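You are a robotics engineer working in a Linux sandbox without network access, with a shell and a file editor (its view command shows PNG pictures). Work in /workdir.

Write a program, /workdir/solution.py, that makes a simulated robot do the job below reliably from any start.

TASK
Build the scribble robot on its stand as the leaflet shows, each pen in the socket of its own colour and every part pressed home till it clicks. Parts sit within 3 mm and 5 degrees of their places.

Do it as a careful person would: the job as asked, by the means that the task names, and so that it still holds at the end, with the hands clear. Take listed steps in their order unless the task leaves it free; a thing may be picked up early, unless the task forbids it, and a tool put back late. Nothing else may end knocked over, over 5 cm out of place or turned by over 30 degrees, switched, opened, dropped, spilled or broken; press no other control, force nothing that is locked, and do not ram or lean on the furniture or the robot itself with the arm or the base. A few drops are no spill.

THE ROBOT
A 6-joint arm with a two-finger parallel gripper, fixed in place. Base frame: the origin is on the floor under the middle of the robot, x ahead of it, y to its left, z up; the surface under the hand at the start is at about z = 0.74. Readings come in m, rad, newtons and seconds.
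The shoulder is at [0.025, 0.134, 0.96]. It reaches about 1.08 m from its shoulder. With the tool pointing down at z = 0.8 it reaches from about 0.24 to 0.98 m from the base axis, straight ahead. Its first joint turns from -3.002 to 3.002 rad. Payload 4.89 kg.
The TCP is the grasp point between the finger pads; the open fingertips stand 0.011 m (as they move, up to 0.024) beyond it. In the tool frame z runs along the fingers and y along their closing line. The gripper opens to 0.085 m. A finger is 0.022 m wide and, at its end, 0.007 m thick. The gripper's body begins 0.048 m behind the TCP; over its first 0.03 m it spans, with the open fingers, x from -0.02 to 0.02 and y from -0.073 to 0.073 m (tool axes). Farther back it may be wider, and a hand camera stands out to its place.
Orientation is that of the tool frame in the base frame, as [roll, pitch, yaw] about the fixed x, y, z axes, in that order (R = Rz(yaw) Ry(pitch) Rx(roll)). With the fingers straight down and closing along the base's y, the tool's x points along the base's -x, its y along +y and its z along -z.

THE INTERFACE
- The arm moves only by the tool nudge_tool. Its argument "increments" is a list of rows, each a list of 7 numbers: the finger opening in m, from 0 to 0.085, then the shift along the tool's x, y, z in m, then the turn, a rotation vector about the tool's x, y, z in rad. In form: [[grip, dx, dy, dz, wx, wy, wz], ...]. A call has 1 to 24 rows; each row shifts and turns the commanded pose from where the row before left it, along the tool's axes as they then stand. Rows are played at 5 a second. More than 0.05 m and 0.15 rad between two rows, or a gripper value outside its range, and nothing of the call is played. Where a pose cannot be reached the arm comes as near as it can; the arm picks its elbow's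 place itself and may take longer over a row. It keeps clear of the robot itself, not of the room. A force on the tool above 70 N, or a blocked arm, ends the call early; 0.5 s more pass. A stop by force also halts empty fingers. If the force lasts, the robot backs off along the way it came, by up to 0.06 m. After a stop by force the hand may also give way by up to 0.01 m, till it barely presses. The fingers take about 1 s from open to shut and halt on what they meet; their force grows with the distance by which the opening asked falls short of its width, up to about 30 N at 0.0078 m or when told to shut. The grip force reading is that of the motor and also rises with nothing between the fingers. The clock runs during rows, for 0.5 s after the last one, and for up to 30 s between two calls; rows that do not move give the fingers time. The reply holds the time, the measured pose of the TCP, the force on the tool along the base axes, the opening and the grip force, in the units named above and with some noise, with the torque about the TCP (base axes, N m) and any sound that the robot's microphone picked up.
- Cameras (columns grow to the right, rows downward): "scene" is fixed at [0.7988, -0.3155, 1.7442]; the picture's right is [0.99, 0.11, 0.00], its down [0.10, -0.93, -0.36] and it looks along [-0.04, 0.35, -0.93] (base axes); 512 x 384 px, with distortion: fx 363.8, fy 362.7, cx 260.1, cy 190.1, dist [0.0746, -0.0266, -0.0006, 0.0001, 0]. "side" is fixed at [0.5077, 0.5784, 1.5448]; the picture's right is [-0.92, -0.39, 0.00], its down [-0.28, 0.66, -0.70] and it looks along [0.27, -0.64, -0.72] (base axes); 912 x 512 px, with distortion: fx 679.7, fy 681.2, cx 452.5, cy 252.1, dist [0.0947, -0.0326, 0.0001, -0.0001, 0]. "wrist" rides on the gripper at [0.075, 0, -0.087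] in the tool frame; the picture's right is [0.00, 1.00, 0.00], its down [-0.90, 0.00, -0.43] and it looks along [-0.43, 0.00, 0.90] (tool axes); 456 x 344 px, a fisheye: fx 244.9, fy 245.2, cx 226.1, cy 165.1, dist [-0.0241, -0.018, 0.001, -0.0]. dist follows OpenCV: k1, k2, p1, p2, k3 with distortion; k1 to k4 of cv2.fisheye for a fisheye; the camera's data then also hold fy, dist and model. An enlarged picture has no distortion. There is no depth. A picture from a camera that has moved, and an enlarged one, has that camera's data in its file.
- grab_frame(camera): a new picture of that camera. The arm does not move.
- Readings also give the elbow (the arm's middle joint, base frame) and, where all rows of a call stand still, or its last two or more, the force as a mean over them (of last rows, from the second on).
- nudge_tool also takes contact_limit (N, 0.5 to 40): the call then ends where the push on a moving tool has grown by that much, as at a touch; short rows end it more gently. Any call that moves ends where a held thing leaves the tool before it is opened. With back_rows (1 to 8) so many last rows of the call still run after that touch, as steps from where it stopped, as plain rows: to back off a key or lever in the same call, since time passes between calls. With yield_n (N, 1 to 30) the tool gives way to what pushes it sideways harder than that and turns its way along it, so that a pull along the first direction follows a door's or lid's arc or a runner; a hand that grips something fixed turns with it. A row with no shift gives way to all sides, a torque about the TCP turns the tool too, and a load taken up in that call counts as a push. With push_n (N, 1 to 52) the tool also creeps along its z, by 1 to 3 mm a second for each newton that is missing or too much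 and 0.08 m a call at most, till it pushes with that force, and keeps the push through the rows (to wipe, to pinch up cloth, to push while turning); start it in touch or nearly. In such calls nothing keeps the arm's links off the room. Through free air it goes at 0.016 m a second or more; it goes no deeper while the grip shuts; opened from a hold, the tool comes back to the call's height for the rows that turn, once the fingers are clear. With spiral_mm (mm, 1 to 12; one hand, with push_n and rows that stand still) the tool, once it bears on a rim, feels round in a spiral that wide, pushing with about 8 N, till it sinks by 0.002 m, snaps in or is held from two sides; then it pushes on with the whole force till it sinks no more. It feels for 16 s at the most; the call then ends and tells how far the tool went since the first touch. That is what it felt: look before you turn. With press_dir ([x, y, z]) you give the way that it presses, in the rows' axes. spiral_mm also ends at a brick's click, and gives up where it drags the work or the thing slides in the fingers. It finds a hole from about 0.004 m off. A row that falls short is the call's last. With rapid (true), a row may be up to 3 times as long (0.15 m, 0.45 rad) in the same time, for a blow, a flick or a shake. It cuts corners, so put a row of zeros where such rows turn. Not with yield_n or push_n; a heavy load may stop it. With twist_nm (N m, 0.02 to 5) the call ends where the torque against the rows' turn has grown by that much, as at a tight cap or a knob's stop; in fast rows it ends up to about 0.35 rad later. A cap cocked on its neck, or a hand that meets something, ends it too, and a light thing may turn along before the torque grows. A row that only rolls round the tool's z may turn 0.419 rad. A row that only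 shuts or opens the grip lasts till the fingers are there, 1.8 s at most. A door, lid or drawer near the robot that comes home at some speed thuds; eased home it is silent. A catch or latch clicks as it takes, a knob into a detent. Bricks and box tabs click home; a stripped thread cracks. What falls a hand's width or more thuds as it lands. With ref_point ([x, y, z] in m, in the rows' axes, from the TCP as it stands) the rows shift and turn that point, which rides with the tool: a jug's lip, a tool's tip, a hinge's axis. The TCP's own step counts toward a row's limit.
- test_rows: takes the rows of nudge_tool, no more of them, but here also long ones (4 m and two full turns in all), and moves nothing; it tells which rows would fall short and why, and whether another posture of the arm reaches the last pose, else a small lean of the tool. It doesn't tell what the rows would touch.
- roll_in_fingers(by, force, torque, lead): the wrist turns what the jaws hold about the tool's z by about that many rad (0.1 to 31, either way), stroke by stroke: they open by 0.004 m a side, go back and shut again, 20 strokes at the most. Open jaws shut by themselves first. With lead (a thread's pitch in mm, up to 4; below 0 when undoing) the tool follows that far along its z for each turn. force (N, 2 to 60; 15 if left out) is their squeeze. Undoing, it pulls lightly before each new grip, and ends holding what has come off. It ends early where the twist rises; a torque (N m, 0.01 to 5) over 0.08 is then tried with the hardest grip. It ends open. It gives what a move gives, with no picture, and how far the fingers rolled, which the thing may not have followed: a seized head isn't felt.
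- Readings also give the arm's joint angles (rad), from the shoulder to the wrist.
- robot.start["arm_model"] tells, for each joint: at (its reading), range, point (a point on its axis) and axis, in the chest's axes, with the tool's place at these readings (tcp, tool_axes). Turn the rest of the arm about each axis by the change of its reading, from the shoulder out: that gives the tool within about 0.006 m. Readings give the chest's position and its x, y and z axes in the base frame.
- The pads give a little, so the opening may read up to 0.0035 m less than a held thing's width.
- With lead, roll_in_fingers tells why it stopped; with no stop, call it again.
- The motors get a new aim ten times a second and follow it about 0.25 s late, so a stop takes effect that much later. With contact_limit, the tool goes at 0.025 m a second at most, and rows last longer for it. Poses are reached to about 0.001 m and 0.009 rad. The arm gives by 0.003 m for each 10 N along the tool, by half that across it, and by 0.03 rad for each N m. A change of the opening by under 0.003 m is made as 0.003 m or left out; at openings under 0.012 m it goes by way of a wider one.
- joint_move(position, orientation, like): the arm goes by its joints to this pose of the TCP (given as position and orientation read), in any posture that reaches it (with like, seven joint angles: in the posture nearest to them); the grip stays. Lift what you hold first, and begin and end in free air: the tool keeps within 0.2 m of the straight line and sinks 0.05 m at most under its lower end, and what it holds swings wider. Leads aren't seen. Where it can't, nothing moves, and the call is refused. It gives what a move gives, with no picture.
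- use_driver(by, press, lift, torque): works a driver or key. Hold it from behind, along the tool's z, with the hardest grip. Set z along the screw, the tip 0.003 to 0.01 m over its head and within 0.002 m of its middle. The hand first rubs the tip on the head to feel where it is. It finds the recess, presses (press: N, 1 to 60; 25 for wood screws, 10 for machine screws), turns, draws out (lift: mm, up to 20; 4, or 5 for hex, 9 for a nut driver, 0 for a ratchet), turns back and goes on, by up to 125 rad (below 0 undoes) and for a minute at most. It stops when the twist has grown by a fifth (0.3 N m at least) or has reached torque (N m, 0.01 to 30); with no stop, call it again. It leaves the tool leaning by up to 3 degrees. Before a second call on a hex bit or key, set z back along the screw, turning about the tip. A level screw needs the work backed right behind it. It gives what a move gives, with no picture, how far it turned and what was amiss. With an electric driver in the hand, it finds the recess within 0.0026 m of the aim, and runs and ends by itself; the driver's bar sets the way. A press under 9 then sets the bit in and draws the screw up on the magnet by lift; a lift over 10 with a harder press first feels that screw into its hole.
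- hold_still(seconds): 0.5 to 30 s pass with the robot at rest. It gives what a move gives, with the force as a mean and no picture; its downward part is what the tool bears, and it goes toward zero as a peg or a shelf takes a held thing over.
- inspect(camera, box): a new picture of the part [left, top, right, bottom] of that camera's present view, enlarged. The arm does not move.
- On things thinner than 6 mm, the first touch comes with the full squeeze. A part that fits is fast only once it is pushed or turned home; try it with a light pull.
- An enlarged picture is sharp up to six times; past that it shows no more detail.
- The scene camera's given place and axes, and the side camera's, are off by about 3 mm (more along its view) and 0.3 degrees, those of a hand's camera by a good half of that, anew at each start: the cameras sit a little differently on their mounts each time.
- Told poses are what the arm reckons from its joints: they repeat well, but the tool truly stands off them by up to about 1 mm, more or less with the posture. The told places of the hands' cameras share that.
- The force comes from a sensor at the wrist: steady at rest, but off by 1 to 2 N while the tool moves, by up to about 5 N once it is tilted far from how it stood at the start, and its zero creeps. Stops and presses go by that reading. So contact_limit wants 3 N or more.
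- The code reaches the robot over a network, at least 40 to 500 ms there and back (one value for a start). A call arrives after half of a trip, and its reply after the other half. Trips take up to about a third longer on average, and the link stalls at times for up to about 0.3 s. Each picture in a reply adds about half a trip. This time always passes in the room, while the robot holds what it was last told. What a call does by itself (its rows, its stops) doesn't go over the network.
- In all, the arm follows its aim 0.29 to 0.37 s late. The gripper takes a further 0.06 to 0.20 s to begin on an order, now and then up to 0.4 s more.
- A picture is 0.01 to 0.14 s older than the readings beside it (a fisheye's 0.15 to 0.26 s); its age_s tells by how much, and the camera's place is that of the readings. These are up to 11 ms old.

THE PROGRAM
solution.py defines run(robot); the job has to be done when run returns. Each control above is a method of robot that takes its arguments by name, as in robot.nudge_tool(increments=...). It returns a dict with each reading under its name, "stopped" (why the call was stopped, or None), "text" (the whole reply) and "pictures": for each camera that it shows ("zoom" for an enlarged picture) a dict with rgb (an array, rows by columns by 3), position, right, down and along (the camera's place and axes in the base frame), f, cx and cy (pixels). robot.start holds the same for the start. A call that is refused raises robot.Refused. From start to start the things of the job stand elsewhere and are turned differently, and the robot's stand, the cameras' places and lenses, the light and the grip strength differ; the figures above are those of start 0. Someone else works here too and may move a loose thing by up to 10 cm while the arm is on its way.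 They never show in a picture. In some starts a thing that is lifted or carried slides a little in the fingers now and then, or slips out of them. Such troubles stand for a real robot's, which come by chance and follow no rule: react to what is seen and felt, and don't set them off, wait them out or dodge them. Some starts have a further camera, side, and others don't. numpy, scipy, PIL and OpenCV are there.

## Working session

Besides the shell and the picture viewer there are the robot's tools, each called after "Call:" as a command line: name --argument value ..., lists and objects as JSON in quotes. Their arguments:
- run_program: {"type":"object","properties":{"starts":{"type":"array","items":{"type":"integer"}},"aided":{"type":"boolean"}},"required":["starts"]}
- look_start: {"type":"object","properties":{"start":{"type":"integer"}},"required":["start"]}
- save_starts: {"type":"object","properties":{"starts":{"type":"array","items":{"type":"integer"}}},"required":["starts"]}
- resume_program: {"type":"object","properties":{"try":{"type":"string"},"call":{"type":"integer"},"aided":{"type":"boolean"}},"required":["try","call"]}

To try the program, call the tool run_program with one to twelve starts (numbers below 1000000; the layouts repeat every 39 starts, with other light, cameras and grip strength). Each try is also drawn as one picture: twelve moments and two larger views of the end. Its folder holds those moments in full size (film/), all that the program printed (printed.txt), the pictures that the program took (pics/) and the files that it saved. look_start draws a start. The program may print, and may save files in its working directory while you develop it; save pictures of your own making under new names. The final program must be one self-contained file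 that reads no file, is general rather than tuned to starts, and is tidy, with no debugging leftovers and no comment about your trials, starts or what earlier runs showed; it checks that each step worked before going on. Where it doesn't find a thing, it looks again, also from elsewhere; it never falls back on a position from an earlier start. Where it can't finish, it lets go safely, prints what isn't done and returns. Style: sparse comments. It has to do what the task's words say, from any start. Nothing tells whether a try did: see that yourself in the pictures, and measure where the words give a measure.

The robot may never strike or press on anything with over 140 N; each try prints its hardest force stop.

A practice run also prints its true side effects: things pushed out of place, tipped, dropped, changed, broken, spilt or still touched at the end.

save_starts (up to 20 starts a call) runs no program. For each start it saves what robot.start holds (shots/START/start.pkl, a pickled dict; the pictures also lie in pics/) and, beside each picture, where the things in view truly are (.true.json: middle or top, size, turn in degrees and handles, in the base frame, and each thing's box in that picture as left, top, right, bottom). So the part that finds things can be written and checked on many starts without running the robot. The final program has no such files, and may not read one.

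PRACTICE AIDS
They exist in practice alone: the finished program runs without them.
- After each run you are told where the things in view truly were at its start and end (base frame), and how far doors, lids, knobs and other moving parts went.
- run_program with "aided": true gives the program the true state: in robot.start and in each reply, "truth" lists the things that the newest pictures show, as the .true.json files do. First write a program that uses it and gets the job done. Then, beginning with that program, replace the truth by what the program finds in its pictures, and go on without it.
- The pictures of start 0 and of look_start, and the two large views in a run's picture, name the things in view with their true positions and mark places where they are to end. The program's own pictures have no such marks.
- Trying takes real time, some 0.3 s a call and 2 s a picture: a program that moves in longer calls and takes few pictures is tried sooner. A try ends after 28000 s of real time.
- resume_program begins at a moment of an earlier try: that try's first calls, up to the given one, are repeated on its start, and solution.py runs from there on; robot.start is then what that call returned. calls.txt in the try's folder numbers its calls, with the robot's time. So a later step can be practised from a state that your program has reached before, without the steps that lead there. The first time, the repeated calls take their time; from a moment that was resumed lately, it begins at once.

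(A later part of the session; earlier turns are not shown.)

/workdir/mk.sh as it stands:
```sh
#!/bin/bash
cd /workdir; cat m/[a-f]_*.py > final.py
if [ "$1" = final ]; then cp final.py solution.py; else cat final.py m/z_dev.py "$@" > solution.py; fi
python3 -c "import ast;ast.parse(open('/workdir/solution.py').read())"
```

Call:
run_program --starts '[3,14,47,90]'

```text
start 3: the program ran to its end; ended at 442 s after 294 calls; force stops 0; side effects: none; picture: runs/028_start3/film.png
truly, at the start (base frame, m): red felt pen middle [0.63, 0.163, 0.819], turned -45.0 degrees; blue felt pen middle [0.545, 0.078, 0.819], turned -45.0 degrees; green felt pen middle [0.672, 0.205, 0.819], turned -45.0 degrees; purple felt pen middle [0.587, 0.12, 0.819], turned -45.0 degrees; shaker motor middle [0.834, -0.205, 0.782], turned -45.0 degrees; off-centre weight middle [0.89, -0.261, 0.781], turned -45.0 degrees; teal block battery middle [0.902, -0.145, 0.789], turned -45.0 degrees; plug-in switch middle [0.958, -0.194, 0.78], turned -45.0 degrees; plug-in lamp middle [0.619, 0.039, 0.783], turned -45.0 degrees; plug-in lamp middle [0.668, 0.088, 0.783], turned -45.0 degrees; round deck middle [0.785, -0.028, 0.829], turned -45.0 degrees; scribble robot board middle [0.778, -0.035, 0.782], turned -45.0 degrees
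truly, at the end (base frame, m): red felt pen middle [0.725, -0.027, 0.82], turned -45.0 degrees; blue felt pen middle [0.784, -0.087, 0.82], turned -27.0 degrees; green felt pen middle [0.844, -0.028, 0.82], turned -45.0 degrees; purple felt pen middle [0.785, 0.031, 0.82], turned 104.0 degrees; shaker motor middle [0.784, -0.028, 0.841], turned -46.0 degrees; off-centre weight middle [0.791, -0.034, 0.857], turned -45.0 degrees; teal block battery middle [0.82, 0.007, 0.848], turned -46.0 degrees; plug-in switch middle [0.747, -0.064, 0.839], turned -45.0 degrees; plug-in lamp middle [0.746, 0.011, 0.842], turned -46.0 degrees; plug-in lamp middle [0.822, -0.066, 0.842], turned -46.0 degrees; round deck middle [0.784, -0.028, 0.829], turned -45.0 degrees; scribble robot board middle [0.778, -0.035, 0.782], turned -45.0 degrees
motor belief moved
motor: it is not where it was seen; trying again
board belief moved [-32.   3.   0.] purple pen
purple pen: it is not where it was seen; trying again
All parts have clicked home.
slid 0 snaps 10 cpu 62

start 14: the program ran to its end; ended at 581 s after 331 calls; force stops 0; side effects: none; picture: runs/028_start14/film.png
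truly, at the start (base frame, m): red felt pen middle [0.665, 0.056, 0.819], turned -45.0 degrees; blue felt pen middle [0.58, -0.028, 0.819], turned -45.0 degrees; green felt pen middle [0.708, 0.099, 0.819], turned -45.0 degrees; purple felt pen middle [0.623, 0.014, 0.819], turned -45.0 degrees; shaker motor middle [0.87, -0.311, 0.782], turned -45.0 degrees; off-centre weight middle [0.926, -0.367, 0.781], turned -45.0 degrees; teal block battery middle [0.937, -0.251, 0.789], turned -45.0 degrees; plug-in switch middle [0.993, -0.301, 0.78], turned -45.0 degrees; plug-in lamp middle [0.654, -0.067, 0.783], turned -45.0 degrees; plug-in lamp middle [0.704, -0.018, 0.783], turned -45.0 degrees
truly, at the end (base frame, m): red felt pen middle [0.76, -0.135, 0.82], turned -45.0 degrees; blue felt pen middle [0.82, -0.194, 0.82], turned -45.0 degrees; green felt pen middle [0.879, -0.134, 0.82], turned -45.0 degrees; purple felt pen middle [0.819, -0.075, 0.82], turned -45.0 degrees; shaker motor middle [0.819, -0.135, 0.841], turned -45.0 degrees; off-centre weight middle [0.826, -0.141, 0.857], turned -45.0 degrees; teal block battery middle [0.855, -0.099, 0.848], turned -44.0 degrees; plug-in switch middle [0.783, -0.172, 0.839], turned -45.0 degrees; plug-in lamp middle [0.781, -0.097, 0.842], turned -45.0 degrees; plug-in lamp middle [0.858, -0.173, 0.842], turned -45.0 degrees; round deck middle [0.819, -0.135, 0.829], turned -45.0 degrees; scribble robot board middle [0.813, -0.141, 0.782], turned -45.0 degrees
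motor belief moved
motor: it is not where it was seen; trying again
board belief moved [-74.  11.   0.] switch
switch: it is not where it was seen; trying again
battery: it slipped out of the fingers; trying again
All parts have clicked home.
slid 1 snaps 10 cpu 76

start 47: the program ran to its end; ended at 1177 s after 543 calls; force stops 0; side effects: none; picture: runs/028_start47/film.png
truly, at the start (base frame, m): red felt pen middle [0.63, 0.092, 0.819], turned -45.0 degrees; blue felt pen middle [0.545, 0.007, 0.819], turned -45.0 degrees; green felt pen middle [0.672, 0.134, 0.819], turned -45.0 degrees; purple felt pen middle [0.587, 0.049, 0.819], turned -45.0 degrees; shaker motor middle [0.834, -0.276, 0.782], turned -45.0 degrees; off-centre weight middle [0.89, -0.332, 0.781], turned -45.0 degrees; teal block battery middle [0.902, -0.216, 0.789], turned -45.0 degrees; plug-in switch middle [0.958, -0.265, 0.78], turned -45.0 degrees; plug-in lamp middle [0.619, -0.032, 0.783], turned -45.0 degrees; plug-in lamp middle [0.668, 0.018, 0.783], turned -45.0 degrees
truly, at the end (base frame, m): red felt pen middle [0.726, -0.099, 0.82], turned -45.0 degrees; blue felt pen middle [0.786, -0.158, 0.82], turned -45.0 degrees; green felt pen middle [0.845, -0.098, 0.82], turned -45.0 degrees; purple felt pen middle [0.785, -0.039, 0.82], turned -44.0 degrees; shaker motor middle [0.785, -0.098, 0.841], turned -44.0 degrees; off-centre weight middle [0.792, -0.105, 0.857], turned -45.0 degrees; teal block battery middle [0.82, -0.062, 0.848], turned 136.0 degrees; plug-in switch middle [0.749, -0.135, 0.839], turned -45.0 degrees; plug-in lamp middle [0.747, -0.06, 0.842], turned -45.0 degrees; plug-in lamp middle [0.824, -0.136, 0.842],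 turned -45.0 degrees; round deck middle [0.785, -0.098, 0.829], turned -44.0 degrees; scribble robot board middle [0.778, -0.106, 0.782], turned -45.0 degrees
motor belief moved
motor: it is not where it was seen; trying again
weight: it slipped out of the fingers; trying again
board belief moved [-14. -50.   0.] switch
switch: it is not where it was seen; trying again
battery: it slipped out of the fingers; trying again
battery: it slipped out of the fingers; trying again
All parts have clicked home.
slid 2 snaps 10 cpu 307

start 90: the program ran to its end; ended at 556 s after 299 calls; force stops 0; side effects: none; picture: runs/028_start90/film.png
truly, at the start (base frame, m): red felt pen middle [0.63, 0.092, 0.819], turned -45.0 degrees; blue felt pen middle [0.545, 0.007, 0.819], turned -45.0 degrees; green felt pen middle [0.672, 0.134, 0.819], turned -45.0 degrees; purple felt pen middle [0.587, 0.049, 0.819], turned -45.0 degrees; shaker motor middle [0.834, -0.276, 0.782], turned -45.0 degrees; off-centre weight middle [0.89, -0.332, 0.781], turned -45.0 degrees; teal block battery middle [0.902, -0.216, 0.789], turned -45.0 degrees; plug-in switch middle [0.958, -0.265, 0.78], turned -45.0 degrees; plug-in lamp middle [0.619, -0.032, 0.783], turned -45.0 degrees; plug-in lamp middle [0.668, 0.018, 0.783], turned -45.0 degrees
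truly, at the end (base frame, m): red felt pen middle [0.726, -0.099, 0.82], turned -44.0 degrees; blue felt pen middle [0.786, -0.158, 0.82], turned -44.0 degrees; green felt pen middle [0.845, -0.099, 0.82], turned -44.0 degrees; purple felt pen middle [0.785, -0.04, 0.82], turned 173.0 degrees; shaker motor middle [0.785, -0.099, 0.841], turned -44.0 degrees; off-centre weight middle [0.792, -0.105, 0.857], turned -45.0 degrees; teal block battery middle [0.82, -0.063, 0.848], turned -45.0 degrees; plug-in switch middle [0.749, -0.136, 0.839], turned -45.0 degrees; plug-in lamp middle [0.747, -0.061, 0.842], turned -45.0 degrees; plug-in lamp middle [0.824, -0.137, 0.842], turned -45.0 degrees; round deck middle [0.785, -0.099, 0.829], turned -45.0 degrees; scribble robot board middle [0.778, -0.106, 0.782], turned -45.0 degrees
motor belief moved
motor: it is not where it was seen; trying again
board belief moved [-74.  11.   0.] purple pen
purple pen: it is not where it was seen; trying again
All parts have clicked home.
slid 0 snaps 10 cpu 63
```

```bash
cd /workdir && export OMP_NUM_THREADS=1 OPENBLAS_NUM_THREADS=1 && grep -n "battery" runs/028_start47/trace.txt | head -5; awk '/== advance battery/{f=1} f' runs/028_start47/trace.txt | grep -E "EXAMINE|plan|TROUBLE|heard|SLID|lay_down" | head -50; cat t_pics.py; cat shots/0/pics/000_scene.true.json | head -c 2500
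```

```text
14:    battery [165.03   9.57   0.  ] [ 0.  0. -0.]
169:== advance battery t408 call 220
171:  #80 battery sc 0.82 sh 0.95  on board [164.63   8.1   -0.02] [ 0.1 -0.  -0. ]
173:  #81 battery sc 0.78 sh 0.93  on board [164.67   7.7   -0.1 ] [ 0.1 -0.   0.1]
177:== insert battery t422 call 230
  plan direct  w 17.5 31.5 tips [ 0. -0. 26.] tilt 0/0 back 45 out [0. 0. 0.] cpu 0.2
  plan direct  w 17.5 31.5 tips [ 0. -0. 26.] tilt 0/0 back 45 out [0. 0. 0.] cpu 0.1
!! TROUBLE in insert it slipped out of the fingers
  #89 EXAMINE [250.  35.  11.] n 3 low -0.5 score 0.61 [258.25  32.8   13.05] axis [-0.96  0.27 -0.  ] cpu 8.6
  #91 EXAMINE [280.  30.   5.] n 2 low -0.6 score 0.80 [258.12  32.24  12.86] axis [-0.96  0.27 -0.  ] cpu 5.9
  plan STAGE [141.84 -86.02  13.55] [-90.5 -42.2  75.9] ROUGH w 29.6 60.2 tips [ 4.2  5.8 24.3] tilt 17/17 back 45 out [0. 0. 0.] cpu 5.7
== lay_down battery t492 call 255
  #95 EXAMINE [117. -79.  13.] n 3 low -1.6 score 0.67 [116.41 -79.62   7.45] axis [-0.95  0.3  -0.01] cpu 14.9
  plan STAGE [104.14 -63.83   8.75] [85.  34.8 34.8]  w 26.5 40.5 tips [-0.  -3.9 37.3] tilt 10/10 back 45 out [0. 0. 0.] cpu 2.2
== lay_down battery t555 call 277
!! TROUBLE in lay_down it slipped out of the fingers
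  #104 EXAMINE [130. -90.   5.] n 3 low -0.1 score 0.61 [115.74 -80.9    8.72] axis [-0.97  0.25  0.  ] cpu 14.7
  #107 EXAMINE [100. -85.   5.] n 3 low -0.9 score 0.61 [115.99 -81.13   8.02] axis [-0.97  0.25  0.  ] cpu 13.8
  #114 EXAMINE [145. -75.  11.] n 3 low -0.5 score 0.60 [116.23 -81.25   8.33] axis [-0.97  0.25  0.  ] cpu 14.6
  #120 EXAMINE [ 60. -75.  53.] n 3 low -0.9 score 0.37 [102.16 -77.14  22.2 ] axis [ 0.03 -0.03 -1.  ] cpu 12.1
  #130 EXAMINE [ 120. -105.   23.] n 3 low -1.1 score 0.68 [115.75 -81.12   7.76] axis [-0.97  0.25  0.  ] cpu 16.3
  plan STAGE [ 113.92 -101.82    8.75] [ 16.2 119.  119. ]  w 26.5 40.5 tips [-0.  -3.9 37.3] tilt 10/10 back 45 out [0. 0. 0.] cpu 14.0
== lay_down battery t819 call 359
  #136 EXAMINE [121. -77.   8.] n 3 low -1.4 score 0.62 [121.47 -76.59   7.59] axis [0.26 0.97 0.01] cpu 16.4
  plan STAGE [141.94 -74.35   8.75] [-61.8 -79.8  79.8]  w 26.5 40.5 tips [ 0.   3.9 37.3] tilt 9/10 back 45 out [0. 0. 0.] cpu 19.4
== lay_down battery t890 call 381
  #142 EXAMINE [118. -80.   8.] n 3 low -0.9 score 0.63 [117.92 -80.16   7.92] axis [-0.97 -0.25 -0.  ] cpu 15.0
  plan STAGE [119.98 -79.99   0.  ] [  0.    0.  134.5]  w 26.5 40.5 tips [-0.   2.3 12.1] tilt 30/60 back 45 out [0. 0. 0.] cpu 1.4
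== lay_down battery t952 call 405
  #148 EXAMINE [119. -80.  25.] n 3 low -0.3 score 0.68 [119.45 -79.99  25.15] axis [ 0. -0.  1.] cpu 16.1
  plan direct  w 17.5 31.5 tips [ 0. -0. 26.] tilt 0/0 back 45 out [0. 0. 0.] cpu 0.1
    t1031 18.8 [ 0.28  0.23 -0.31] [-0.2  0.1 -0.1] F [0.7, -0.3, 0.6] gap 17.1 ff 31 heard: snap touch
  plan direct  w 16.0 30.0 tips [ 0. -0. 82.] tilt 0/0 back 45 out [0. 0. 0.] cpu 0.1
  plan direct  w 16.0 30.0 tips [ 0. -0. 82.] tilt 0/0 back 45 out [0. 0. 0.] cpu 0.1
    t1064 12.0 [-0.75 -0.12 -0.06] [-0.1  0.1  0.1] F [0.3, -1.0, -0.9] gap 15.9 ff 31 heard: snap touch
  plan direct  w 16.0 30.0 tips [ 0. -0. 82.] tilt 0/0 back 45 out [0. 0. 0.] cpu 0.2
  plan direct  w 16.0 30.0 tips [ 0. -0. 82.] tilt 0/0 back 45 out [0. 0. 0.] cpu 0.1
    t1096 12.4 [-0.65 -0.24  0.58] [-0.2  0.1  0.3] F [0.6, -0.9, -1.0] gap 15.9 ff 31 heard: snap touch
  plan direct  w 16.0 30.0 tips [ 0. -0. 82.] tilt 0/0 back 45 out [0. 0. 0.] cpu 0.2
  plan direct  w 16.0 30.0 tips [ 0. -0. 82.] tilt 0/0 back 45 out [0. 0. 0.] cpu 0.1
    t1133 12.2 [0.75 0.13 0.25] [-0.1  0.1 -0.2] F [0.6, -0.9, -0.8] gap 15.9 ff 31 heard: snap touch
  plan direct  w 16.0 30.0 tips [ 0. -0. 82.] tilt 0/0 back 45 out [0. 0. 0.] cpu 0.2
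  plan direct  w 16.0 30.0 tips [ 0. -0. 82.] tilt 0/0 back 45 out [0. 0. 0.] cpu 0.1
    t1170 11.3 [-0.58 -0.41  0.35] [-0.2  0.2 -0.3] F [0.1, -1.0, -0.5] gap 15.9 ff 31 heard: snap touch
import sys,pickle,numpy as np,cv2
run=sys.argv[1];r,s=run.split('_');L=pickle.load(open(f'runs/{r}_start{s}/log.pkl','rb'))
ims=[]
for n in map(int,sys.argv[2:]):
    im=L[n]['pic']['rgb'];h=400;im=cv2.resize(im,(int(im.shape[1]*h/im.shape[0]),h));im=cv2.copyMakeBorder(im,0,0,0,max(0,532-im.shape[1]),0)[:,:532].copy()
    cv2.putText(im,'%d %s t%.0f'%(n,L[n]['tag'],L[n]['t']),(5,20),0,.6,(255,255,0),2);ims.append(im)
while len(ims)%3: ims.append(0*ims[0])
cv2.imwrite('v/a.png',np.vstack([np.hstack(ims[i:i+3]) for i in range(0,len(ims),3)])[...,::-1])
{"time_s": 0.0, "things": [{"name": "red felt pen", "centre": [0.665, 0.198, 0.819], "size": [0.016, 0.016, 0.108], "yaw": -45.0, "tilt": 1, "foot_top_z": [0.765, 0.873], "box": [230, 124, 236, 139]}, {"name": "blue felt pen", "centre": [0.58, 0.113, 0.819], "size": [0.016, 0.016, 0.108], "yaw": -45.0, "tilt": 0, "foot_top_z": [0.765, 0.873], "box": [193, 148, 202, 162]}, {"name": "green felt pen", "centre": [0.708, 0.24, 0.819], "size": [0.016, 0.016, 0.108], "yaw": -45.0, "tilt": 1, "foot_top_z": [0.765, 0.873], "box": [246, 112, 252, 128]}, {"name": "purple felt pen", "centre": [0.623, 0.155, 0.819], "size": [0.016, 0.016, 0.108], "yaw": -45.0, "tilt": 0, "foot_top_z": [0.765, 0.873], "box": [212, 135, 219, 151]}, {"name": "shaker motor", "centre": [0.87, -0.17, 0.782], "size": [0.02, 0.015, 0.034], "yaw": -45.0, "tilt": 0, "foot_top_z": [0.765, 0.799], "box": [289, 269, 297, 278]}, {"name": "off-centre weight", "centre": [0.926, -0.226, 0.781], "size": [0.03, 0.013, 0.012], "yaw": -45.0, "tilt": 0, "foot_top_z": [0.775, 0.787], "box":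 [308, 292, 319, 304]}, {"name": "teal block battery", "centre": [0.937, -0.11, 0.789], "size": [0.026, 0.017, 0.048], "yaw": -45.0, "tilt": 0, "foot_top_z": [0.765, 0.813], "box": [314, 245, 328, 259]}, {"name": "plug-in switch", "centre": [0.993, -0.159, 0.78], "size": [0.026, 0.016, 0.027], "yaw": -45.0, "tilt": 0, "foot_top_z": [0.766, 0.793], "box": [335, 268, 347, 281]}, {"name": "plug-in lamp", "centre": [0.654, 0.074, 0.783], "size": [0.014, 0.014, 0.032], "yaw": -45.0, "tilt": 0, "foot_top_z": [0.766, 0.799], "box": [222, 175, 227, 182]}, {"name": "plug-in lamp", "centre": [0.704, 0.124, 0.783], "size": [0.014, 0.014, 0.032], "yaw": -45.0, "tilt": 0, "foot_top_z": [0.766, 0.799], "box": [242, 161, 246, 168]}]}
```

```bash
cd /workdir && python3 t_pics.py 028_47 91 95 107 130 136 142 
```

```text
(no output)
```

View /workdir/v/a.png

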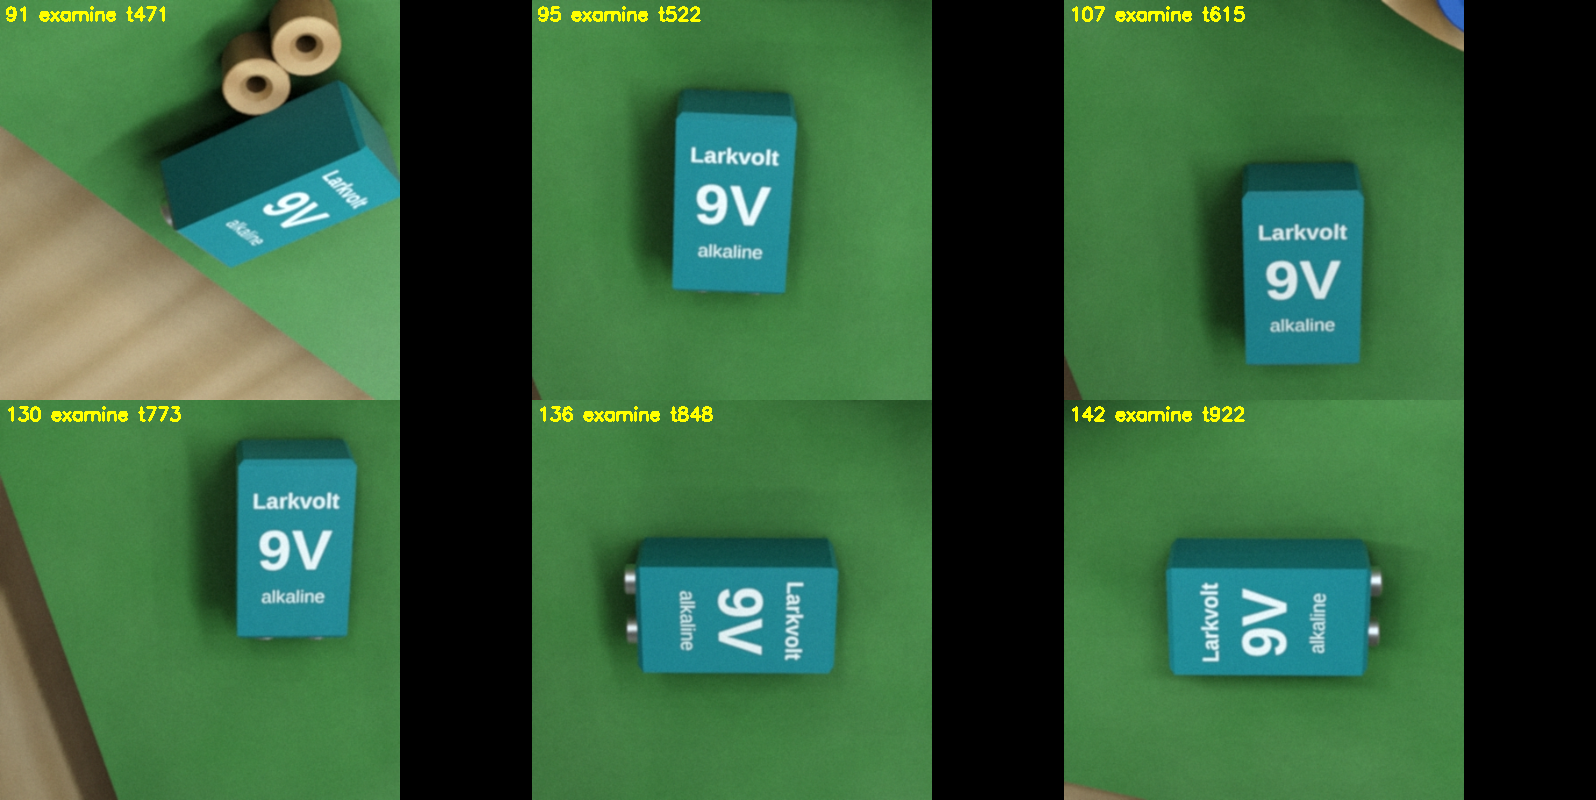

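```bash
cd /workdir && python3 t_pics.py 028_47 146 147 148 134 135 140 141 89 90 
```

```text
(no output)
```

View /workdir/v/a.png

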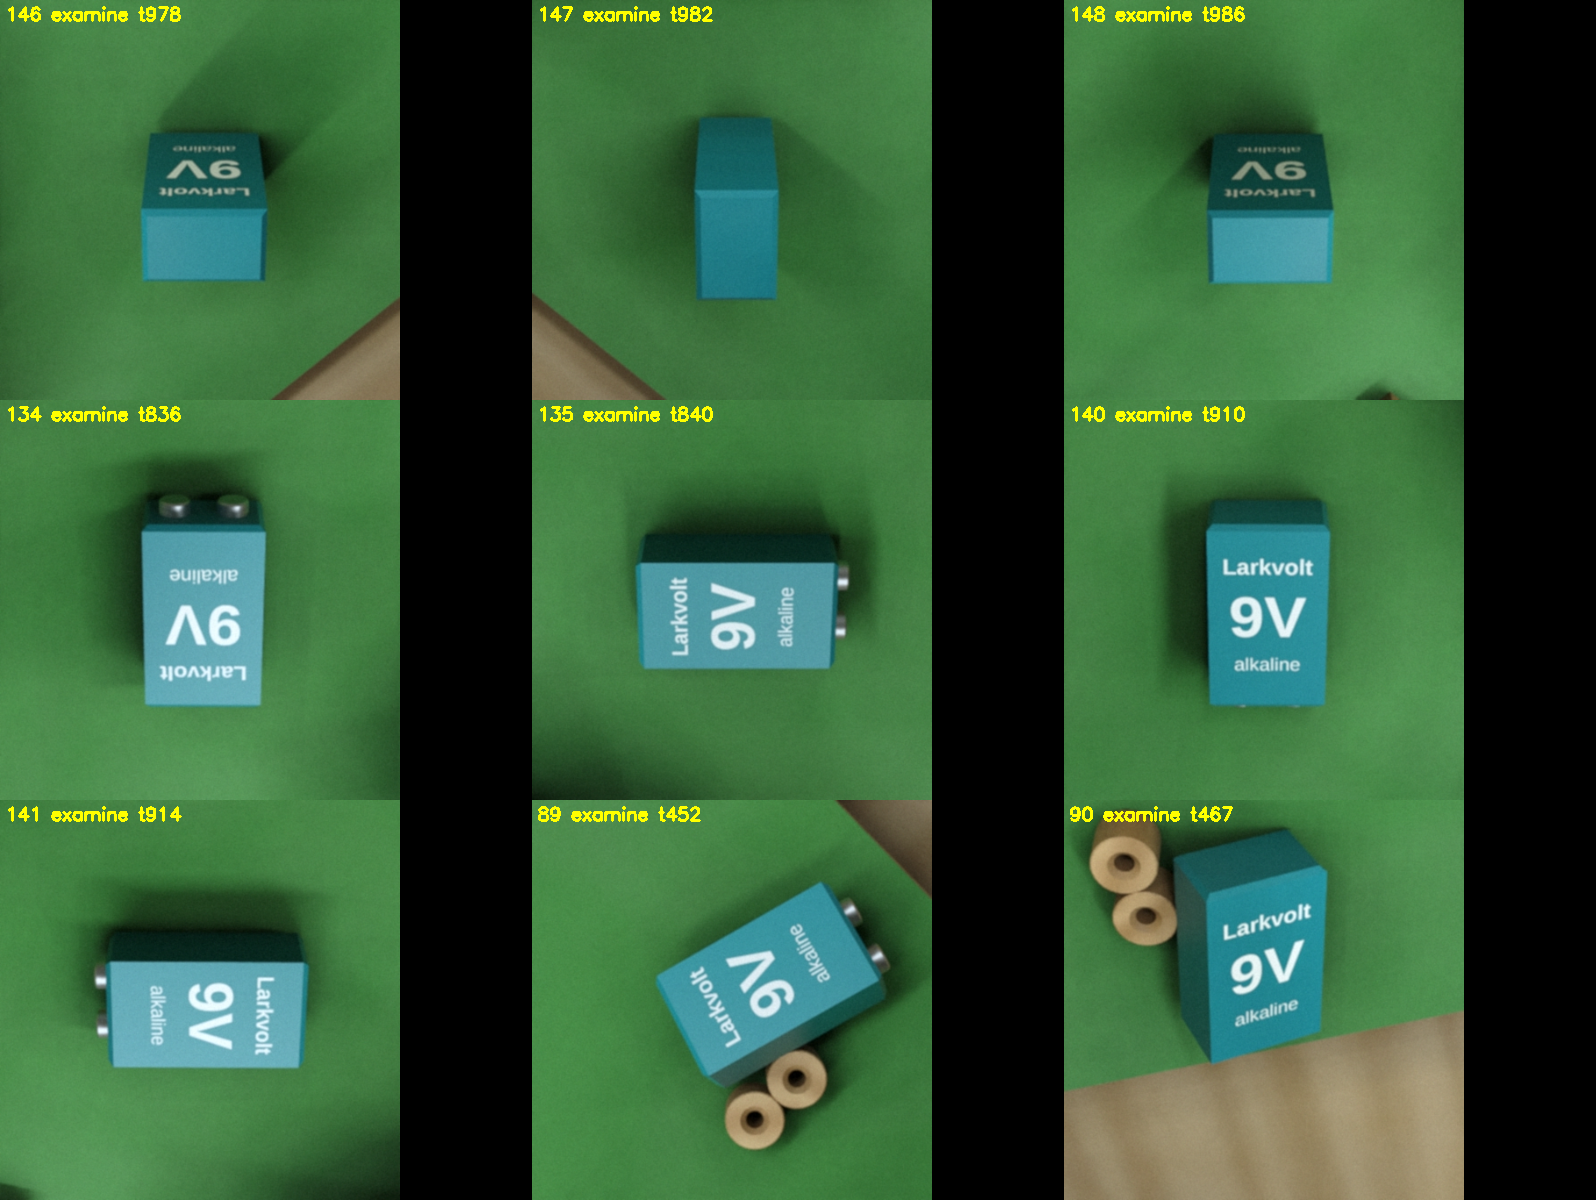

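```bash
cd /workdir && python3 - <<'E'
import glob,collections
C=collections.defaultdict(list)
for r in sorted(glob.glob('runs/02[678]_*')):
    c=collections.Counter()
    for l in open(r+'/trace.txt'):
        if l.startswith('== lay_down'): c[' '.join(l.split()[2:-3])]+=1
    for k in ('motor','weight','switch','first lamp','second lamp','battery','purple pen','green pen','blue pen','red pen'): C[k].append(c[k])
for k,v in C.items(): print(k.ljust(12),*v)
E
cat t_why.py
```

```text
motor        0 0 0 2 0 0 0 0 0 1 0 0 2 4 1 0 0 0 0 0
weight       0 0 0 3 0 2 0 0 0 0 0 0 0 0 2 0 0 0 1 0
switch       0 2 0 0 2 0 2 3 0 1 0 0 0 1 3 0 0 0 0 0
first lamp   3 1 1 2 0 2 2 0 1 1 1 0 0 0 0 1 0 0 0 0
second lamp  1 0 1 3 2 0 1 1 2 2 0 0 0 1 2 2 0 0 0 0
battery      2 0 1 0 3 1 2 0 3 0 0 0 0 2 2 2 0 0 5 0
purple pen   1 1 1 1 1 0 0 1 0 0 1 0 2 0 0 0 0 0 0 0
green pen    1 1 0 1 0 0 1 2 1 1 0 0 0 2 0 0 0 0 0 0
blue pen     1 1 0 2 0 0 1 1 1 1 0 0 1 1 0 0 0 0 0 0
red pen      1 0 0 0 1 0 0 1 0 0 1 0 1 0 0 0 0 0 0 0
import collections
exec(open('t_plan.py').read().split("if __name__")[0])
def room_of(a):
    r,i=a.split(':');n=int(r[4:]);L=pickle.load(open(f'runs/{r[:3]}_start{n}/log.pkl','rb'));l=L[int(i)]
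    room=Room(Kinematics(pickle.load(open(f'shots/{n%39}/start.pkl','rb'))));room.deck=l['deck'];room.follow_deck();room.board=l['board']
    for p,q,(nm,T,home,seat,fitted) in zip(room.parts,PARTS,l['parts']): p.kind=q.kind;p.T,p.home,p.seat,p.fitted=T,home,seat,fitted
    T,sc=find_leaflet(View(pickle.load(open(f'shots/{n%39}/start.pkl','rb'))['pictures']['scene']),room.board);room.leaflet=(T,420) if sc>.5 else None
    p=next(p for p in room.parts if p.name==l['part']);p.T=l['fits'][-1][2] if l['fits'] else None
    return room,p,L,int(i)
if __name__=='__main__':
  for a in sys.argv[1:]:
    room,p,_,_=room_of(a);pl=Planner(room,p);C=collections.Counter();t=time.time()
    for T in p.kind.alike(p.T)[:1]:
        for i in np.flatnonzero(pl.downward(T)):
            g=p.kind.grasps[i];tool,boxes=T@g.tool,hand_boxes(g.width,g.opening)
            outline=np.vstack([box_corners(boxes),apply(inv(g.tool),corners(p.kind.solids))])
            if distance_to_boxes(pl.own,hand_boxes(g.width,g.width),g.tool)<=-.4: C['pinch']+=1
            elif distance_to_boxes(pl.cloud,boxes,tool)<.3: C['things']+=1
            elif not pl.clear([tool],boxes): C['floor']+=1
            elif (j:=room.kinematics.solve(tool)) is None: C['ik']+=1
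            elif not np.allclose(room.pushed_clear(tool,j,outline,-99),tool): C['leaflet']+=1
            elif not pl.in_reach(tool,outline): C['wrist']+=1
            elif not pl.route(T,g): C['way']+=1
            else: C['ok']+=1
    print(a,p.name,dict(C),'%.1f'%(time.time()-t))
```

```bash
cd /workdir && cp -r m m_028 && ./mk.sh final && wc -l solution.py && awk 'length>120' solution.py | wc -l && grep -n "open(\|pickle\|truth\|sleep\|print(" solution.py; python3 -m pyflakes solution.py 2>&1 | head; python3 - <<'E'
import ast,collections,re
s=open('solution.py').read();t=ast.parse(s)
names=[n.name for n in ast.walk(t) if isinstance(n,(ast.FunctionDef,ast.ClassDef))]
print([n for n in names if len(re.findall(r'\b'+n+r'\b',s))<2])
E
md5sum solution.py
```

```text
1592 solution.py
0
1567:                print(f"{part.name}: {trouble}; trying again")
1589:        print("Stopped:", trouble)
1592:    print("Not fitted: " + ", ".join(missing) if missing else "All parts have clicked home.")
python3.13: No module named pyflakes
['run']
225efcd9e143fa533667c6605432c1ee  solution.py
```

Call:
run_program --starts '[126,127,128,129,130,131,132,133,134,135,136,137]'

```text
start 126: the program ran to its end; ended at 565 s after 319 calls; force stops 0; side effects: none; picture: runs/029_start126/film.png
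truly, at the start (base frame, m): red felt pen middle [0.594, 0.269, 0.819], turned -45.0 degrees; blue felt pen middle [0.51, 0.184, 0.819], turned -45.0 degrees; green felt pen middle [0.637, 0.311, 0.819], turned -45.0 degrees; purple felt pen middle [0.552, 0.226, 0.819], turned -45.0 degrees; shaker motor middle [0.799, -0.099, 0.782], turned -45.0 degrees; off-centre weight middle [0.855, -0.155, 0.781], turned -45.0 degrees; teal block battery middle [0.866, -0.039, 0.789], turned -45.0 degrees; plug-in switch middle [0.923, -0.088, 0.78], turned -45.0 degrees; plug-in lamp middle [0.583, 0.145, 0.783], turned -45.0 degrees; plug-in lamp middle [0.633, 0.194, 0.783], turned -45.0 degrees
truly, at the end (base frame, m): red felt pen middle [0.69, 0.077, 0.82], turned -44.0 degrees; blue felt pen middle [0.75, 0.018, 0.82], turned -44.0 degrees; green felt pen middle [0.808, 0.078, 0.82], turned -45.0 degrees; purple felt pen middle [0.749, 0.137, 0.82], turned -45.0 degrees; shaker motor middle [0.749, 0.077, 0.841], turned -44.0 degrees; off-centre weight middle [0.756, 0.071, 0.857], turned -45.0 degrees; teal block battery middle [0.784, 0.113, 0.848], turned -44.0 degrees; plug-in switch middle [0.713, 0.04, 0.839], turned -45.0 degrees; plug-in lamp middle [0.711, 0.115, 0.842], turned -45.0 degrees; plug-in lamp middle [0.788, 0.039, 0.842], turned -45.0 degrees; round deck middle [0.749, 0.077, 0.829], turned -44.0 degrees; scribble robot board middle [0.743, 0.071, 0.782], turned -45.0 degrees
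weight: it is not where it was seen; trying again
All parts have clicked home.

start 127: the program ran to its end; ended at 505 s after 283 calls; force stops 0; side effects: none; picture: runs/029_start127/film.png
truly, at the start (base frame, m): red felt pen middle [0.594, 0.198, 0.819], turned -45.0 degrees; blue felt pen middle [0.51, 0.113, 0.819], turned -45.0 degrees; green felt pen middle [0.637, 0.24, 0.819], turned -45.0 degrees; purple felt pen middle [0.552, 0.155, 0.819], turned -45.0 degrees; shaker motor middle [0.799, -0.17, 0.782], turned -45.0 degrees; off-centre weight middle [0.855, -0.226, 0.781], turned -45.0 degrees; teal block battery middle [0.866, -0.11, 0.789], turned -45.0 degrees; plug-in switch middle [0.923, -0.159, 0.78], turned -45.0 degrees; plug-in lamp middle [0.583, 0.074, 0.783], turned -45.0 degrees; plug-in lamp middle [0.633, 0.124, 0.783], turned -45.0 degrees
truly, at the end (base frame, m): red felt pen middle [0.691, 0.009, 0.82], turned -47.0 degrees; blue felt pen middle [0.748, -0.052, 0.82], turned -47.0 degrees; green felt pen middle [0.809, 0.005, 0.82], turned -47.0 degrees; purple felt pen middle [0.752, 0.067, 0.82], turned -46.0 degrees; shaker motor middle [0.75, 0.007, 0.841], turned -47.0 degrees; off-centre weight middle [0.756, 0.0, 0.857], turned -47.0 degrees; teal block battery middle [0.787, 0.041, 0.848], turned -47.0 degrees; plug-in switch middle [0.712, -0.028, 0.839], turned -47.0 degrees; plug-in lamp middle [0.713, 0.047, 0.842], turned -47.0 degrees; plug-in lamp middle [0.787, -0.032, 0.842], turned -47.0 degrees; round deck middle [0.75, 0.007, 0.829], turned -47.0 degrees; scribble robot board middle [0.743, 0.0, 0.782], turned -45.0 degrees
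All parts have clicked home.

start 128: the program ran to its end; ended at 371 s after 256 calls; force stops 0; side effects: none; picture: runs/029_start128/film.png
truly, at the start (base frame, m): red felt pen middle [0.63, 0.163, 0.819], turned -45.0 degrees; blue felt pen middle [0.545, 0.078, 0.819], turned -45.0 degrees; green felt pen middle [0.672, 0.205, 0.819], turned -45.0 degrees; purple felt pen middle [0.587, 0.12, 0.819], turned -45.0 degrees; shaker motor middle [0.834, -0.205, 0.782], turned -45.0 degrees; off-centre weight middle [0.89, -0.261, 0.781], turned -45.0 degrees; teal block battery middle [0.902, -0.145, 0.789], turned -45.0 degrees; plug-in switch middle [0.958, -0.194, 0.78], turned -45.0 degrees; plug-in lamp middle [0.619, 0.039, 0.783], turned -45.0 degrees; plug-in lamp middle [0.668, 0.088, 0.783], turned -45.0 degrees
truly, at the end (base frame, m): red felt pen middle [0.726, -0.029, 0.82], turned -45.0 degrees; blue felt pen middle [0.786, -0.088, 0.82], turned -45.0 degrees; green felt pen middle [0.845, -0.028, 0.82], turned -45.0 degrees; purple felt pen middle [0.785, 0.031, 0.82], turned -45.0 degrees; shaker motor middle [0.786, -0.029, 0.841], turned -44.0 degrees; off-centre weight middle [0.792, -0.035, 0.857], turned -45.0 degrees; teal block battery middle [0.821, 0.007, 0.848], turned -45.0 degrees; plug-in switch middle [0.749, -0.066, 0.839], turned -45.0 degrees; plug-in lamp middle [0.747, 0.009, 0.842], turned -45.0 degrees; plug-in lamp middle [0.824, -0.067, 0.842], turned -45.0 degrees; round deck middle [0.786, -0.029, 0.829], turned -45.0 degrees; scribble robot board middle [0.778, -0.035, 0.782], turned -45.0 degrees
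All parts have clicked home.

start 129: the program ran to its end; ended at 356 s after 252 calls; force stops 0; side effects: none; picture: runs/029_start129/film.png
truly, at the start (base frame, m): red felt pen middle [0.63, 0.092, 0.819], turned -45.0 degrees; blue felt pen middle [0.545, 0.007, 0.819], turned -45.0 degrees; green felt pen middle [0.672, 0.134, 0.819], turned -45.0 degrees; purple felt pen middle [0.587, 0.049, 0.819], turned -45.0 degrees; shaker motor middle [0.834, -0.276, 0.782], turned -45.0 degrees; off-centre weight middle [0.89, -0.332, 0.781], turned -45.0 degrees; teal block battery middle [0.902, -0.216, 0.789], turned -45.0 degrees; plug-in switch middle [0.958, -0.265, 0.78], turned -45.0 degrees; plug-in lamp middle [0.619, -0.032, 0.783], turned -45.0 degrees; plug-in lamp middle [0.668, 0.018, 0.783], turned -45.0 degrees
truly, at the end (base frame, m): red felt pen middle [0.725, -0.099, 0.82], turned -44.0 degrees; blue felt pen middle [0.785, -0.158, 0.82], turned -44.0 degrees; green felt pen middle [0.844, -0.098, 0.82], turned -45.0 degrees; purple felt pen middle [0.784, -0.039, 0.82], turned -45.0 degrees; shaker motor middle [0.784, -0.099, 0.841], turned -44.0 degrees; off-centre weight middle [0.791, -0.105, 0.857], turned -45.0 degrees; teal block battery middle [0.819, -0.063, 0.848], turned -44.0 degrees; plug-in switch middle [0.748, -0.136, 0.839], turned -44.0 degrees; plug-in lamp middle [0.746, -0.061, 0.842], turned -44.0 degrees; plug-in lamp middle [0.823, -0.136, 0.842], turned -44.0 degrees; round deck middle [0.784, -0.099, 0.829], turned -44.0 degrees; scribble robot board middle [0.778, -0.106, 0.782], turned -45.0 degrees
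All parts have clicked home.

start 130: the program ran to its end; ended at 377 s after 266 calls; force stops 0; side effects: none; picture: runs/029_start130/film.png
truly, at the start (base frame, m): red felt pen middle [0.63, 0.092, 0.819], turned -45.0 degrees; blue felt pen middle [0.545, 0.007, 0.819], turned -45.0 degrees; green felt pen middle [0.672, 0.134, 0.819], turned -45.0 degrees; purple felt pen middle [0.587, 0.049, 0.819], turned -45.0 degrees; shaker motor middle [0.834, -0.276, 0.782], turned -45.0 degrees; off-centre weight middle [0.89, -0.332, 0.781], turned -45.0 degrees; teal block battery middle [0.902, -0.216, 0.789], turned -45.0 degrees; plug-in switch middle [0.958, -0.265, 0.78], turned -45.0 degrees; plug-in lamp middle [0.619, -0.032, 0.783], turned -45.0 degrees; plug-in lamp middle [0.668, 0.018, 0.783], turned -45.0 degrees
truly, at the end (base frame, m): red felt pen middle [0.726, -0.098, 0.82], turned -46.0 degrees; blue felt pen middle [0.785, -0.157, 0.82], turned -45.0 degrees; green felt pen middle [0.844, -0.098, 0.82], turned -45.0 degrees; purple felt pen middle [0.785, -0.038, 0.82], turned -45.0 degrees; shaker motor middle [0.785, -0.098, 0.841], turned -45.0 degrees; off-centre weight middle [0.791, -0.104, 0.857], turned -45.0 degrees; teal block battery middle [0.82, -0.063, 0.848], turned -46.0 degrees; plug-in switch middle [0.748, -0.134, 0.839], turned -45.0 degrees; plug-in lamp middle [0.747, -0.06, 0.842], turned -45.0 degrees; plug-in lamp middle [0.823, -0.136, 0.842], turned -21.0 degrees; round deck middle [0.785, -0.098, 0.829], turned -45.0 degrees; scribble robot board middle [0.778, -0.106, 0.782], turned -45.0 degrees
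All parts have clicked home.

start 131: the program ran to its end; ended at 396 s after 272 calls; force stops 0; side effects: none; picture: runs/029_start131/film.png
truly, at the start (base frame, m): red felt pen middle [0.665, 0.056, 0.819], turned -45.0 degrees; blue felt pen middle [0.58, -0.028, 0.819], turned -45.0 degrees; green felt pen middle [0.708, 0.099, 0.819], turned -45.0 degrees; purple felt pen middle [0.623, 0.014, 0.819], turned -45.0 degrees; shaker motor middle [0.87, -0.311, 0.782], turned -45.0 degrees; off-centre weight middle [0.926, -0.367, 0.781], turned -45.0 degrees; teal block battery middle [0.937, -0.251, 0.789], turned -45.0 degrees; plug-in switch middle [0.993, -0.301, 0.78], turned -45.0 degrees; plug-in lamp middle [0.654, -0.067, 0.783], turned -45.0 degrees; plug-in lamp middle [0.704, -0.018, 0.783], turned -45.0 degrees
truly, at the end (base frame, m): red felt pen middle [0.761, -0.135, 0.82], turned -45.0 degrees; blue felt pen middle [0.82, -0.195, 0.82], turned -45.0 degrees; green felt pen middle [0.88, -0.135, 0.82], turned -32.0 degrees; purple felt pen middle [0.821, -0.076, 0.82], turned -36.0 degrees; shaker motor middle [0.82, -0.135, 0.841], turned -45.0 degrees; off-centre weight middle [0.827, -0.142, 0.857], turned -45.0 degrees; teal block battery middle [0.856, -0.1, 0.848], turned -45.0 degrees; plug-in switch middle [0.784, -0.172, 0.839], turned -45.0 degrees; plug-in lamp middle [0.782, -0.097, 0.842], turned -45.0 degrees; plug-in lamp middle [0.859, -0.174, 0.842], turned -45.0 degrees; round deck middle [0.82, -0.135, 0.829], turned -45.0 degrees; scribble robot board middle [0.813, -0.141, 0.782], turned -45.0 degrees
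All parts have clicked home.

start 132: the program ran to its end; ended at 442 s after 266 calls; force stops 0; side effects: none; picture: runs/029_start132/film.png
truly, at the start (base frame, m): red felt pen middle [0.665, 0.198, 0.819], turned -45.0 degrees; blue felt pen middle [0.58, 0.113, 0.819], turned -45.0 degrees; green felt pen middle [0.708, 0.24, 0.819], turned -45.0 degrees; purple felt pen middle [0.623, 0.155, 0.819], turned -45.0 degrees; shaker motor middle [0.87, -0.17, 0.782], turned -45.0 degrees; off-centre weight middle [0.926, -0.226, 0.781], turned -45.0 degrees; teal block battery middle [0.937, -0.11, 0.789], turned -45.0 degrees; plug-in switch middle [0.993, -0.159, 0.78], turned -45.0 degrees; plug-in lamp middle [0.654, 0.074, 0.783], turned -45.0 degrees; plug-in lamp middle [0.704, 0.124, 0.783], turned -45.0 degrees
truly, at the end (base frame, m): red felt pen middle [0.761, 0.008, 0.82], turned -46.0 degrees; blue felt pen middle [0.82, -0.052, 0.82], turned -46.0 degrees; green felt pen middle [0.88, 0.007, 0.82], turned -46.0 degrees; purple felt pen middle [0.821, 0.067, 0.82], turned -46.0 degrees; shaker motor middle [0.821, 0.007, 0.841], turned -46.0 degrees; off-centre weight middle [0.827, 0.001, 0.857], turned -46.0 degrees; teal block battery middle [0.856, 0.042, 0.848], turned -45.0 degrees; plug-in switch middle [0.783, -0.029, 0.839], turned -46.0 degrees; plug-in lamp middle [0.783, 0.046, 0.842], turned -45.0 degrees; plug-in lamp middle [0.858, -0.031, 0.842], turned -46.0 degrees; round deck middle [0.821, 0.007, 0.829], turned -46.0 degrees; scribble robot board middle [0.813, 0.0, 0.782], turned -45.0 degrees
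All parts have clicked home.

start 133: the program ran to its end; ended at 360 s after 253 calls; force stops 0; side effects: none; picture: runs/029_start133/film.png
truly, at the start (base frame, m): red felt pen middle [0.63, 0.233, 0.819], turned -45.0 degrees; blue felt pen middle [0.545, 0.148, 0.819], turned -45.0 degrees; green felt pen middle [0.672, 0.276, 0.819], turned -45.0 degrees; purple felt pen middle [0.587, 0.191, 0.819], turned -45.0 degrees; shaker motor middle [0.834, -0.134, 0.782], turned -45.0 degrees; off-centre weight middle [0.89, -0.19, 0.781], turned -45.0 degrees; teal block battery middle [0.902, -0.074, 0.789], turned -45.0 degrees; plug-in switch middle [0.958, -0.124, 0.78], turned -45.0 degrees; plug-in lamp middle [0.619, 0.11, 0.783], turned -45.0 degrees; plug-in lamp middle [0.668, 0.159, 0.783], turned -45.0 degrees
truly, at the end (base frame, m): red felt pen middle [0.726, 0.044, 0.82], turned -46.0 degrees; blue felt pen middle [0.784, -0.017, 0.82], turned -46.0 degrees; green felt pen middle [0.845, 0.041, 0.82], turned -46.0 degrees; purple felt pen middle [0.787, 0.102, 0.82], turned -46.0 degrees; shaker motor middle [0.785, 0.043, 0.841], turned -47.0 degrees; off-centre weight middle [0.792, 0.036, 0.857], turned -47.0 degrees; teal block battery middle [0.822, 0.077, 0.848], turned -46.0 degrees; plug-in switch middle [0.748, 0.007, 0.839], turned -47.0 degrees; plug-in lamp middle [0.748, 0.082, 0.842], turned -46.0 degrees; plug-in lamp middle [0.822, 0.004, 0.842], turned -46.0 degrees; round deck middle [0.785, 0.043, 0.829], turned -47.0 degrees; scribble robot board middle [0.778, 0.035, 0.782], turned -45.0 degrees
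All parts have clicked home.

start 134: the program ran to its end; ended at 394 s after 269 calls; force stops 0; side effects: none; picture: runs/029_start134/film.png
truly, at the start (base frame, m): red felt pen middle [0.63, 0.092, 0.819], turned -45.0 degrees; blue felt pen middle [0.545, 0.007, 0.819], turned -45.0 degrees; green felt pen middle [0.672, 0.134, 0.819], turned -45.0 degrees; purple felt pen middle [0.587, 0.049, 0.819], turned -45.0 degrees; shaker motor middle [0.834, -0.276, 0.782], turned -45.0 degrees; off-centre weight middle [0.89, -0.332, 0.781], turned -45.0 degrees; teal block battery middle [0.902, -0.216, 0.789], turned -45.0 degrees; plug-in switch middle [0.958, -0.265, 0.78], turned -45.0 degrees; plug-in lamp middle [0.619, -0.032, 0.783], turned -45.0 degrees; plug-in lamp middle [0.668, 0.018, 0.783], turned -45.0 degrees
truly, at the end (base frame, m): red felt pen middle [0.726, -0.097, 0.82], turned -46.0 degrees; blue felt pen middle [0.784, -0.157, 0.82], turned -46.0 degrees; green felt pen middle [0.844, -0.099, 0.82], turned -45.0 degrees; purple felt pen middle [0.786, -0.039, 0.82], turned -45.0 degrees; shaker motor middle [0.785, -0.098, 0.841], turned -46.0 degrees; off-centre weight middle [0.791, -0.105, 0.857], turned -45.0 degrees; teal block battery middle [0.821, -0.063, 0.848], turned -45.0 degrees; plug-in switch middle [0.748, -0.134, 0.839], turned -46.0 degrees; plug-in lamp middle [0.747, -0.059, 0.842], turned -46.0 degrees; plug-in lamp middle [0.823, -0.137, 0.842], turned -46.0 degrees; round deck middle [0.785, -0.098, 0.829], turned -46.0 degrees; scribble robot board middle [0.778, -0.106, 0.782], turned -45.0 degrees
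All parts have clicked home.

start 135: the program ran to its end; ended at 373 s after 269 calls; force stops 0; side effects: none; picture: runs/029_start135/film.png
truly, at the start (base frame, m): red felt pen middle [0.63, 0.163, 0.819], turned -45.0 degrees; blue felt pen middle [0.545, 0.078, 0.819], turned -45.0 degrees; green felt pen middle [0.672, 0.205, 0.819], turned -45.0 degrees; purple felt pen middle [0.587, 0.12, 0.819], turned -45.0 degrees; shaker motor middle [0.834, -0.205, 0.782], turned -45.0 degrees; off-centre weight middle [0.89, -0.261, 0.781], turned -45.0 degrees; teal block battery middle [0.902, -0.145, 0.789], turned -45.0 degrees; plug-in switch middle [0.958, -0.194, 0.78], turned -45.0 degrees; plug-in lamp middle [0.619, 0.039, 0.783], turned -45.0 degrees; plug-in lamp middle [0.668, 0.088, 0.783], turned -45.0 degrees
truly, at the end (base frame, m): red felt pen middle [0.727, -0.028, 0.82], turned -45.0 degrees; blue felt pen middle [0.786, -0.088, 0.82], turned -45.0 degrees; green felt pen middle [0.845, -0.029, 0.82], turned -45.0 degrees; purple felt pen middle [0.786, 0.031, 0.82], turned -45.0 degrees; shaker motor middle [0.786, -0.028, 0.841], turned -45.0 degrees; off-centre weight middle [0.793, -0.035, 0.857], turned -45.0 degrees; teal block battery middle [0.822, 0.007, 0.848], turned -45.0 degrees; plug-in switch middle [0.749, -0.065, 0.839], turned -45.0 degrees; plug-in lamp middle [0.748, 0.01, 0.842], turned -45.0 degrees; plug-in lamp middle [0.824, -0.067, 0.842], turned -46.0 degrees; round deck middle [0.786, -0.028, 0.829], turned -45.0 degrees; scribble robot board middle [0.778, -0.035, 0.782], turned -45.0 degrees
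All parts have clicked home.

start 136: the program ran to its end; ended at 505 s after 312 calls; force stops 0; side effects: none; picture: runs/029_start136/film.png
truly, at the start (base frame, m): red felt pen middle [0.665, 0.127, 0.819], turned -45.0 degrees; blue felt pen middle [0.58, 0.042, 0.819], turned -45.0 degrees; green felt pen middle [0.708, 0.17, 0.819], turned -45.0 degrees; purple felt pen middle [0.623, 0.085, 0.819], turned -45.0 degrees; shaker motor middle [0.87, -0.24, 0.782], turned -45.0 degrees; off-centre weight middle [0.926, -0.296, 0.781], turned -45.0 degrees; teal block battery middle [0.937, -0.18, 0.789], turned -45.0 degrees; plug-in switch middle [0.993, -0.23, 0.78], turned -45.0 degrees; plug-in lamp middle [0.654, 0.004, 0.783], turned -45.0 degrees; plug-in lamp middle [0.704, 0.053, 0.783], turned -45.0 degrees
truly, at the end (base frame, m): red felt pen middle [0.76, -0.064, 0.82], turned -45.0 degrees; blue felt pen middle [0.82, -0.123, 0.82], turned -54.0 degrees; green felt pen middle [0.879, -0.063, 0.82], turned -176.0 degrees; purple felt pen middle [0.819, -0.004, 0.82], turned -45.0 degrees; shaker motor middle [0.82, -0.064, 0.841], turned -44.0 degrees; off-centre weight middle [0.826, -0.07, 0.857], turned -45.0 degrees; teal block battery middle [0.855, -0.028, 0.848], turned -45.0 degrees; plug-in switch middle [0.783, -0.101, 0.839], turned -44.0 degrees; plug-in lamp middle [0.781, -0.026, 0.842], turned -45.0 degrees; plug-in lamp middle [0.858, -0.102, 0.842], turned -45.0 degrees; round deck middle [0.82, -0.064, 0.829], turned -45.0 degrees; scribble robot board middle [0.813, -0.071, 0.782], turned -45.0 degrees
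green pen: it slipped out of the fingers; trying again
All parts have clicked home.

start 137: the program ran to its end; ended at 451 s after 284 calls; force stops 0; side effects: none; picture: runs/029_start137/film.png
truly, at the start (base frame, m): red felt pen middle [0.63, 0.233, 0.819], turned -45.0 degrees; blue felt pen middle [0.545, 0.148, 0.819], turned -45.0 degrees; green felt pen middle [0.672, 0.276, 0.819], turned -45.0 degrees; purple felt pen middle [0.587, 0.191, 0.819], turned -45.0 degrees; shaker motor middle [0.834, -0.134, 0.782], turned -45.0 degrees; off-centre weight middle [0.89, -0.19, 0.781], turned -45.0 degrees; teal block battery middle [0.902, -0.074, 0.789], turned -45.0 degrees; plug-in switch middle [0.958, -0.124, 0.78], turned -45.0 degrees; plug-in lamp middle [0.619, 0.11, 0.783], turned -45.0 degrees; plug-in lamp middle [0.668, 0.159, 0.783], turned -45.0 degrees
truly, at the end (base frame, m): red felt pen middle [0.726, 0.042, 0.82], turned -26.0 degrees; blue felt pen middle [0.784, -0.018, 0.82], turned -46.0 degrees; green felt pen middle [0.845, 0.041, 0.82], turned -56.0 degrees; purple felt pen middle [0.786, 0.101, 0.82], turned -46.0 degrees; shaker motor middle [0.785, 0.042, 0.841], turned -46.0 degrees; off-centre weight middle [0.792, 0.035, 0.857], turned -46.0 degrees; teal block battery middle [0.821, 0.077, 0.848], turned -45.0 degrees; plug-in switch middle [0.748, 0.005, 0.839], turned -46.0 degrees; plug-in lamp middle [0.747, 0.08, 0.842], turned -46.0 degrees; plug-in lamp middle [0.823, 0.003, 0.842], turned -46.0 degrees; round deck middle [0.785, 0.042, 0.829], turned -46.0 degrees; scribble robot board middle [0.778, 0.035, 0.782], turned -45.0 degrees
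All parts have clicked home.
```

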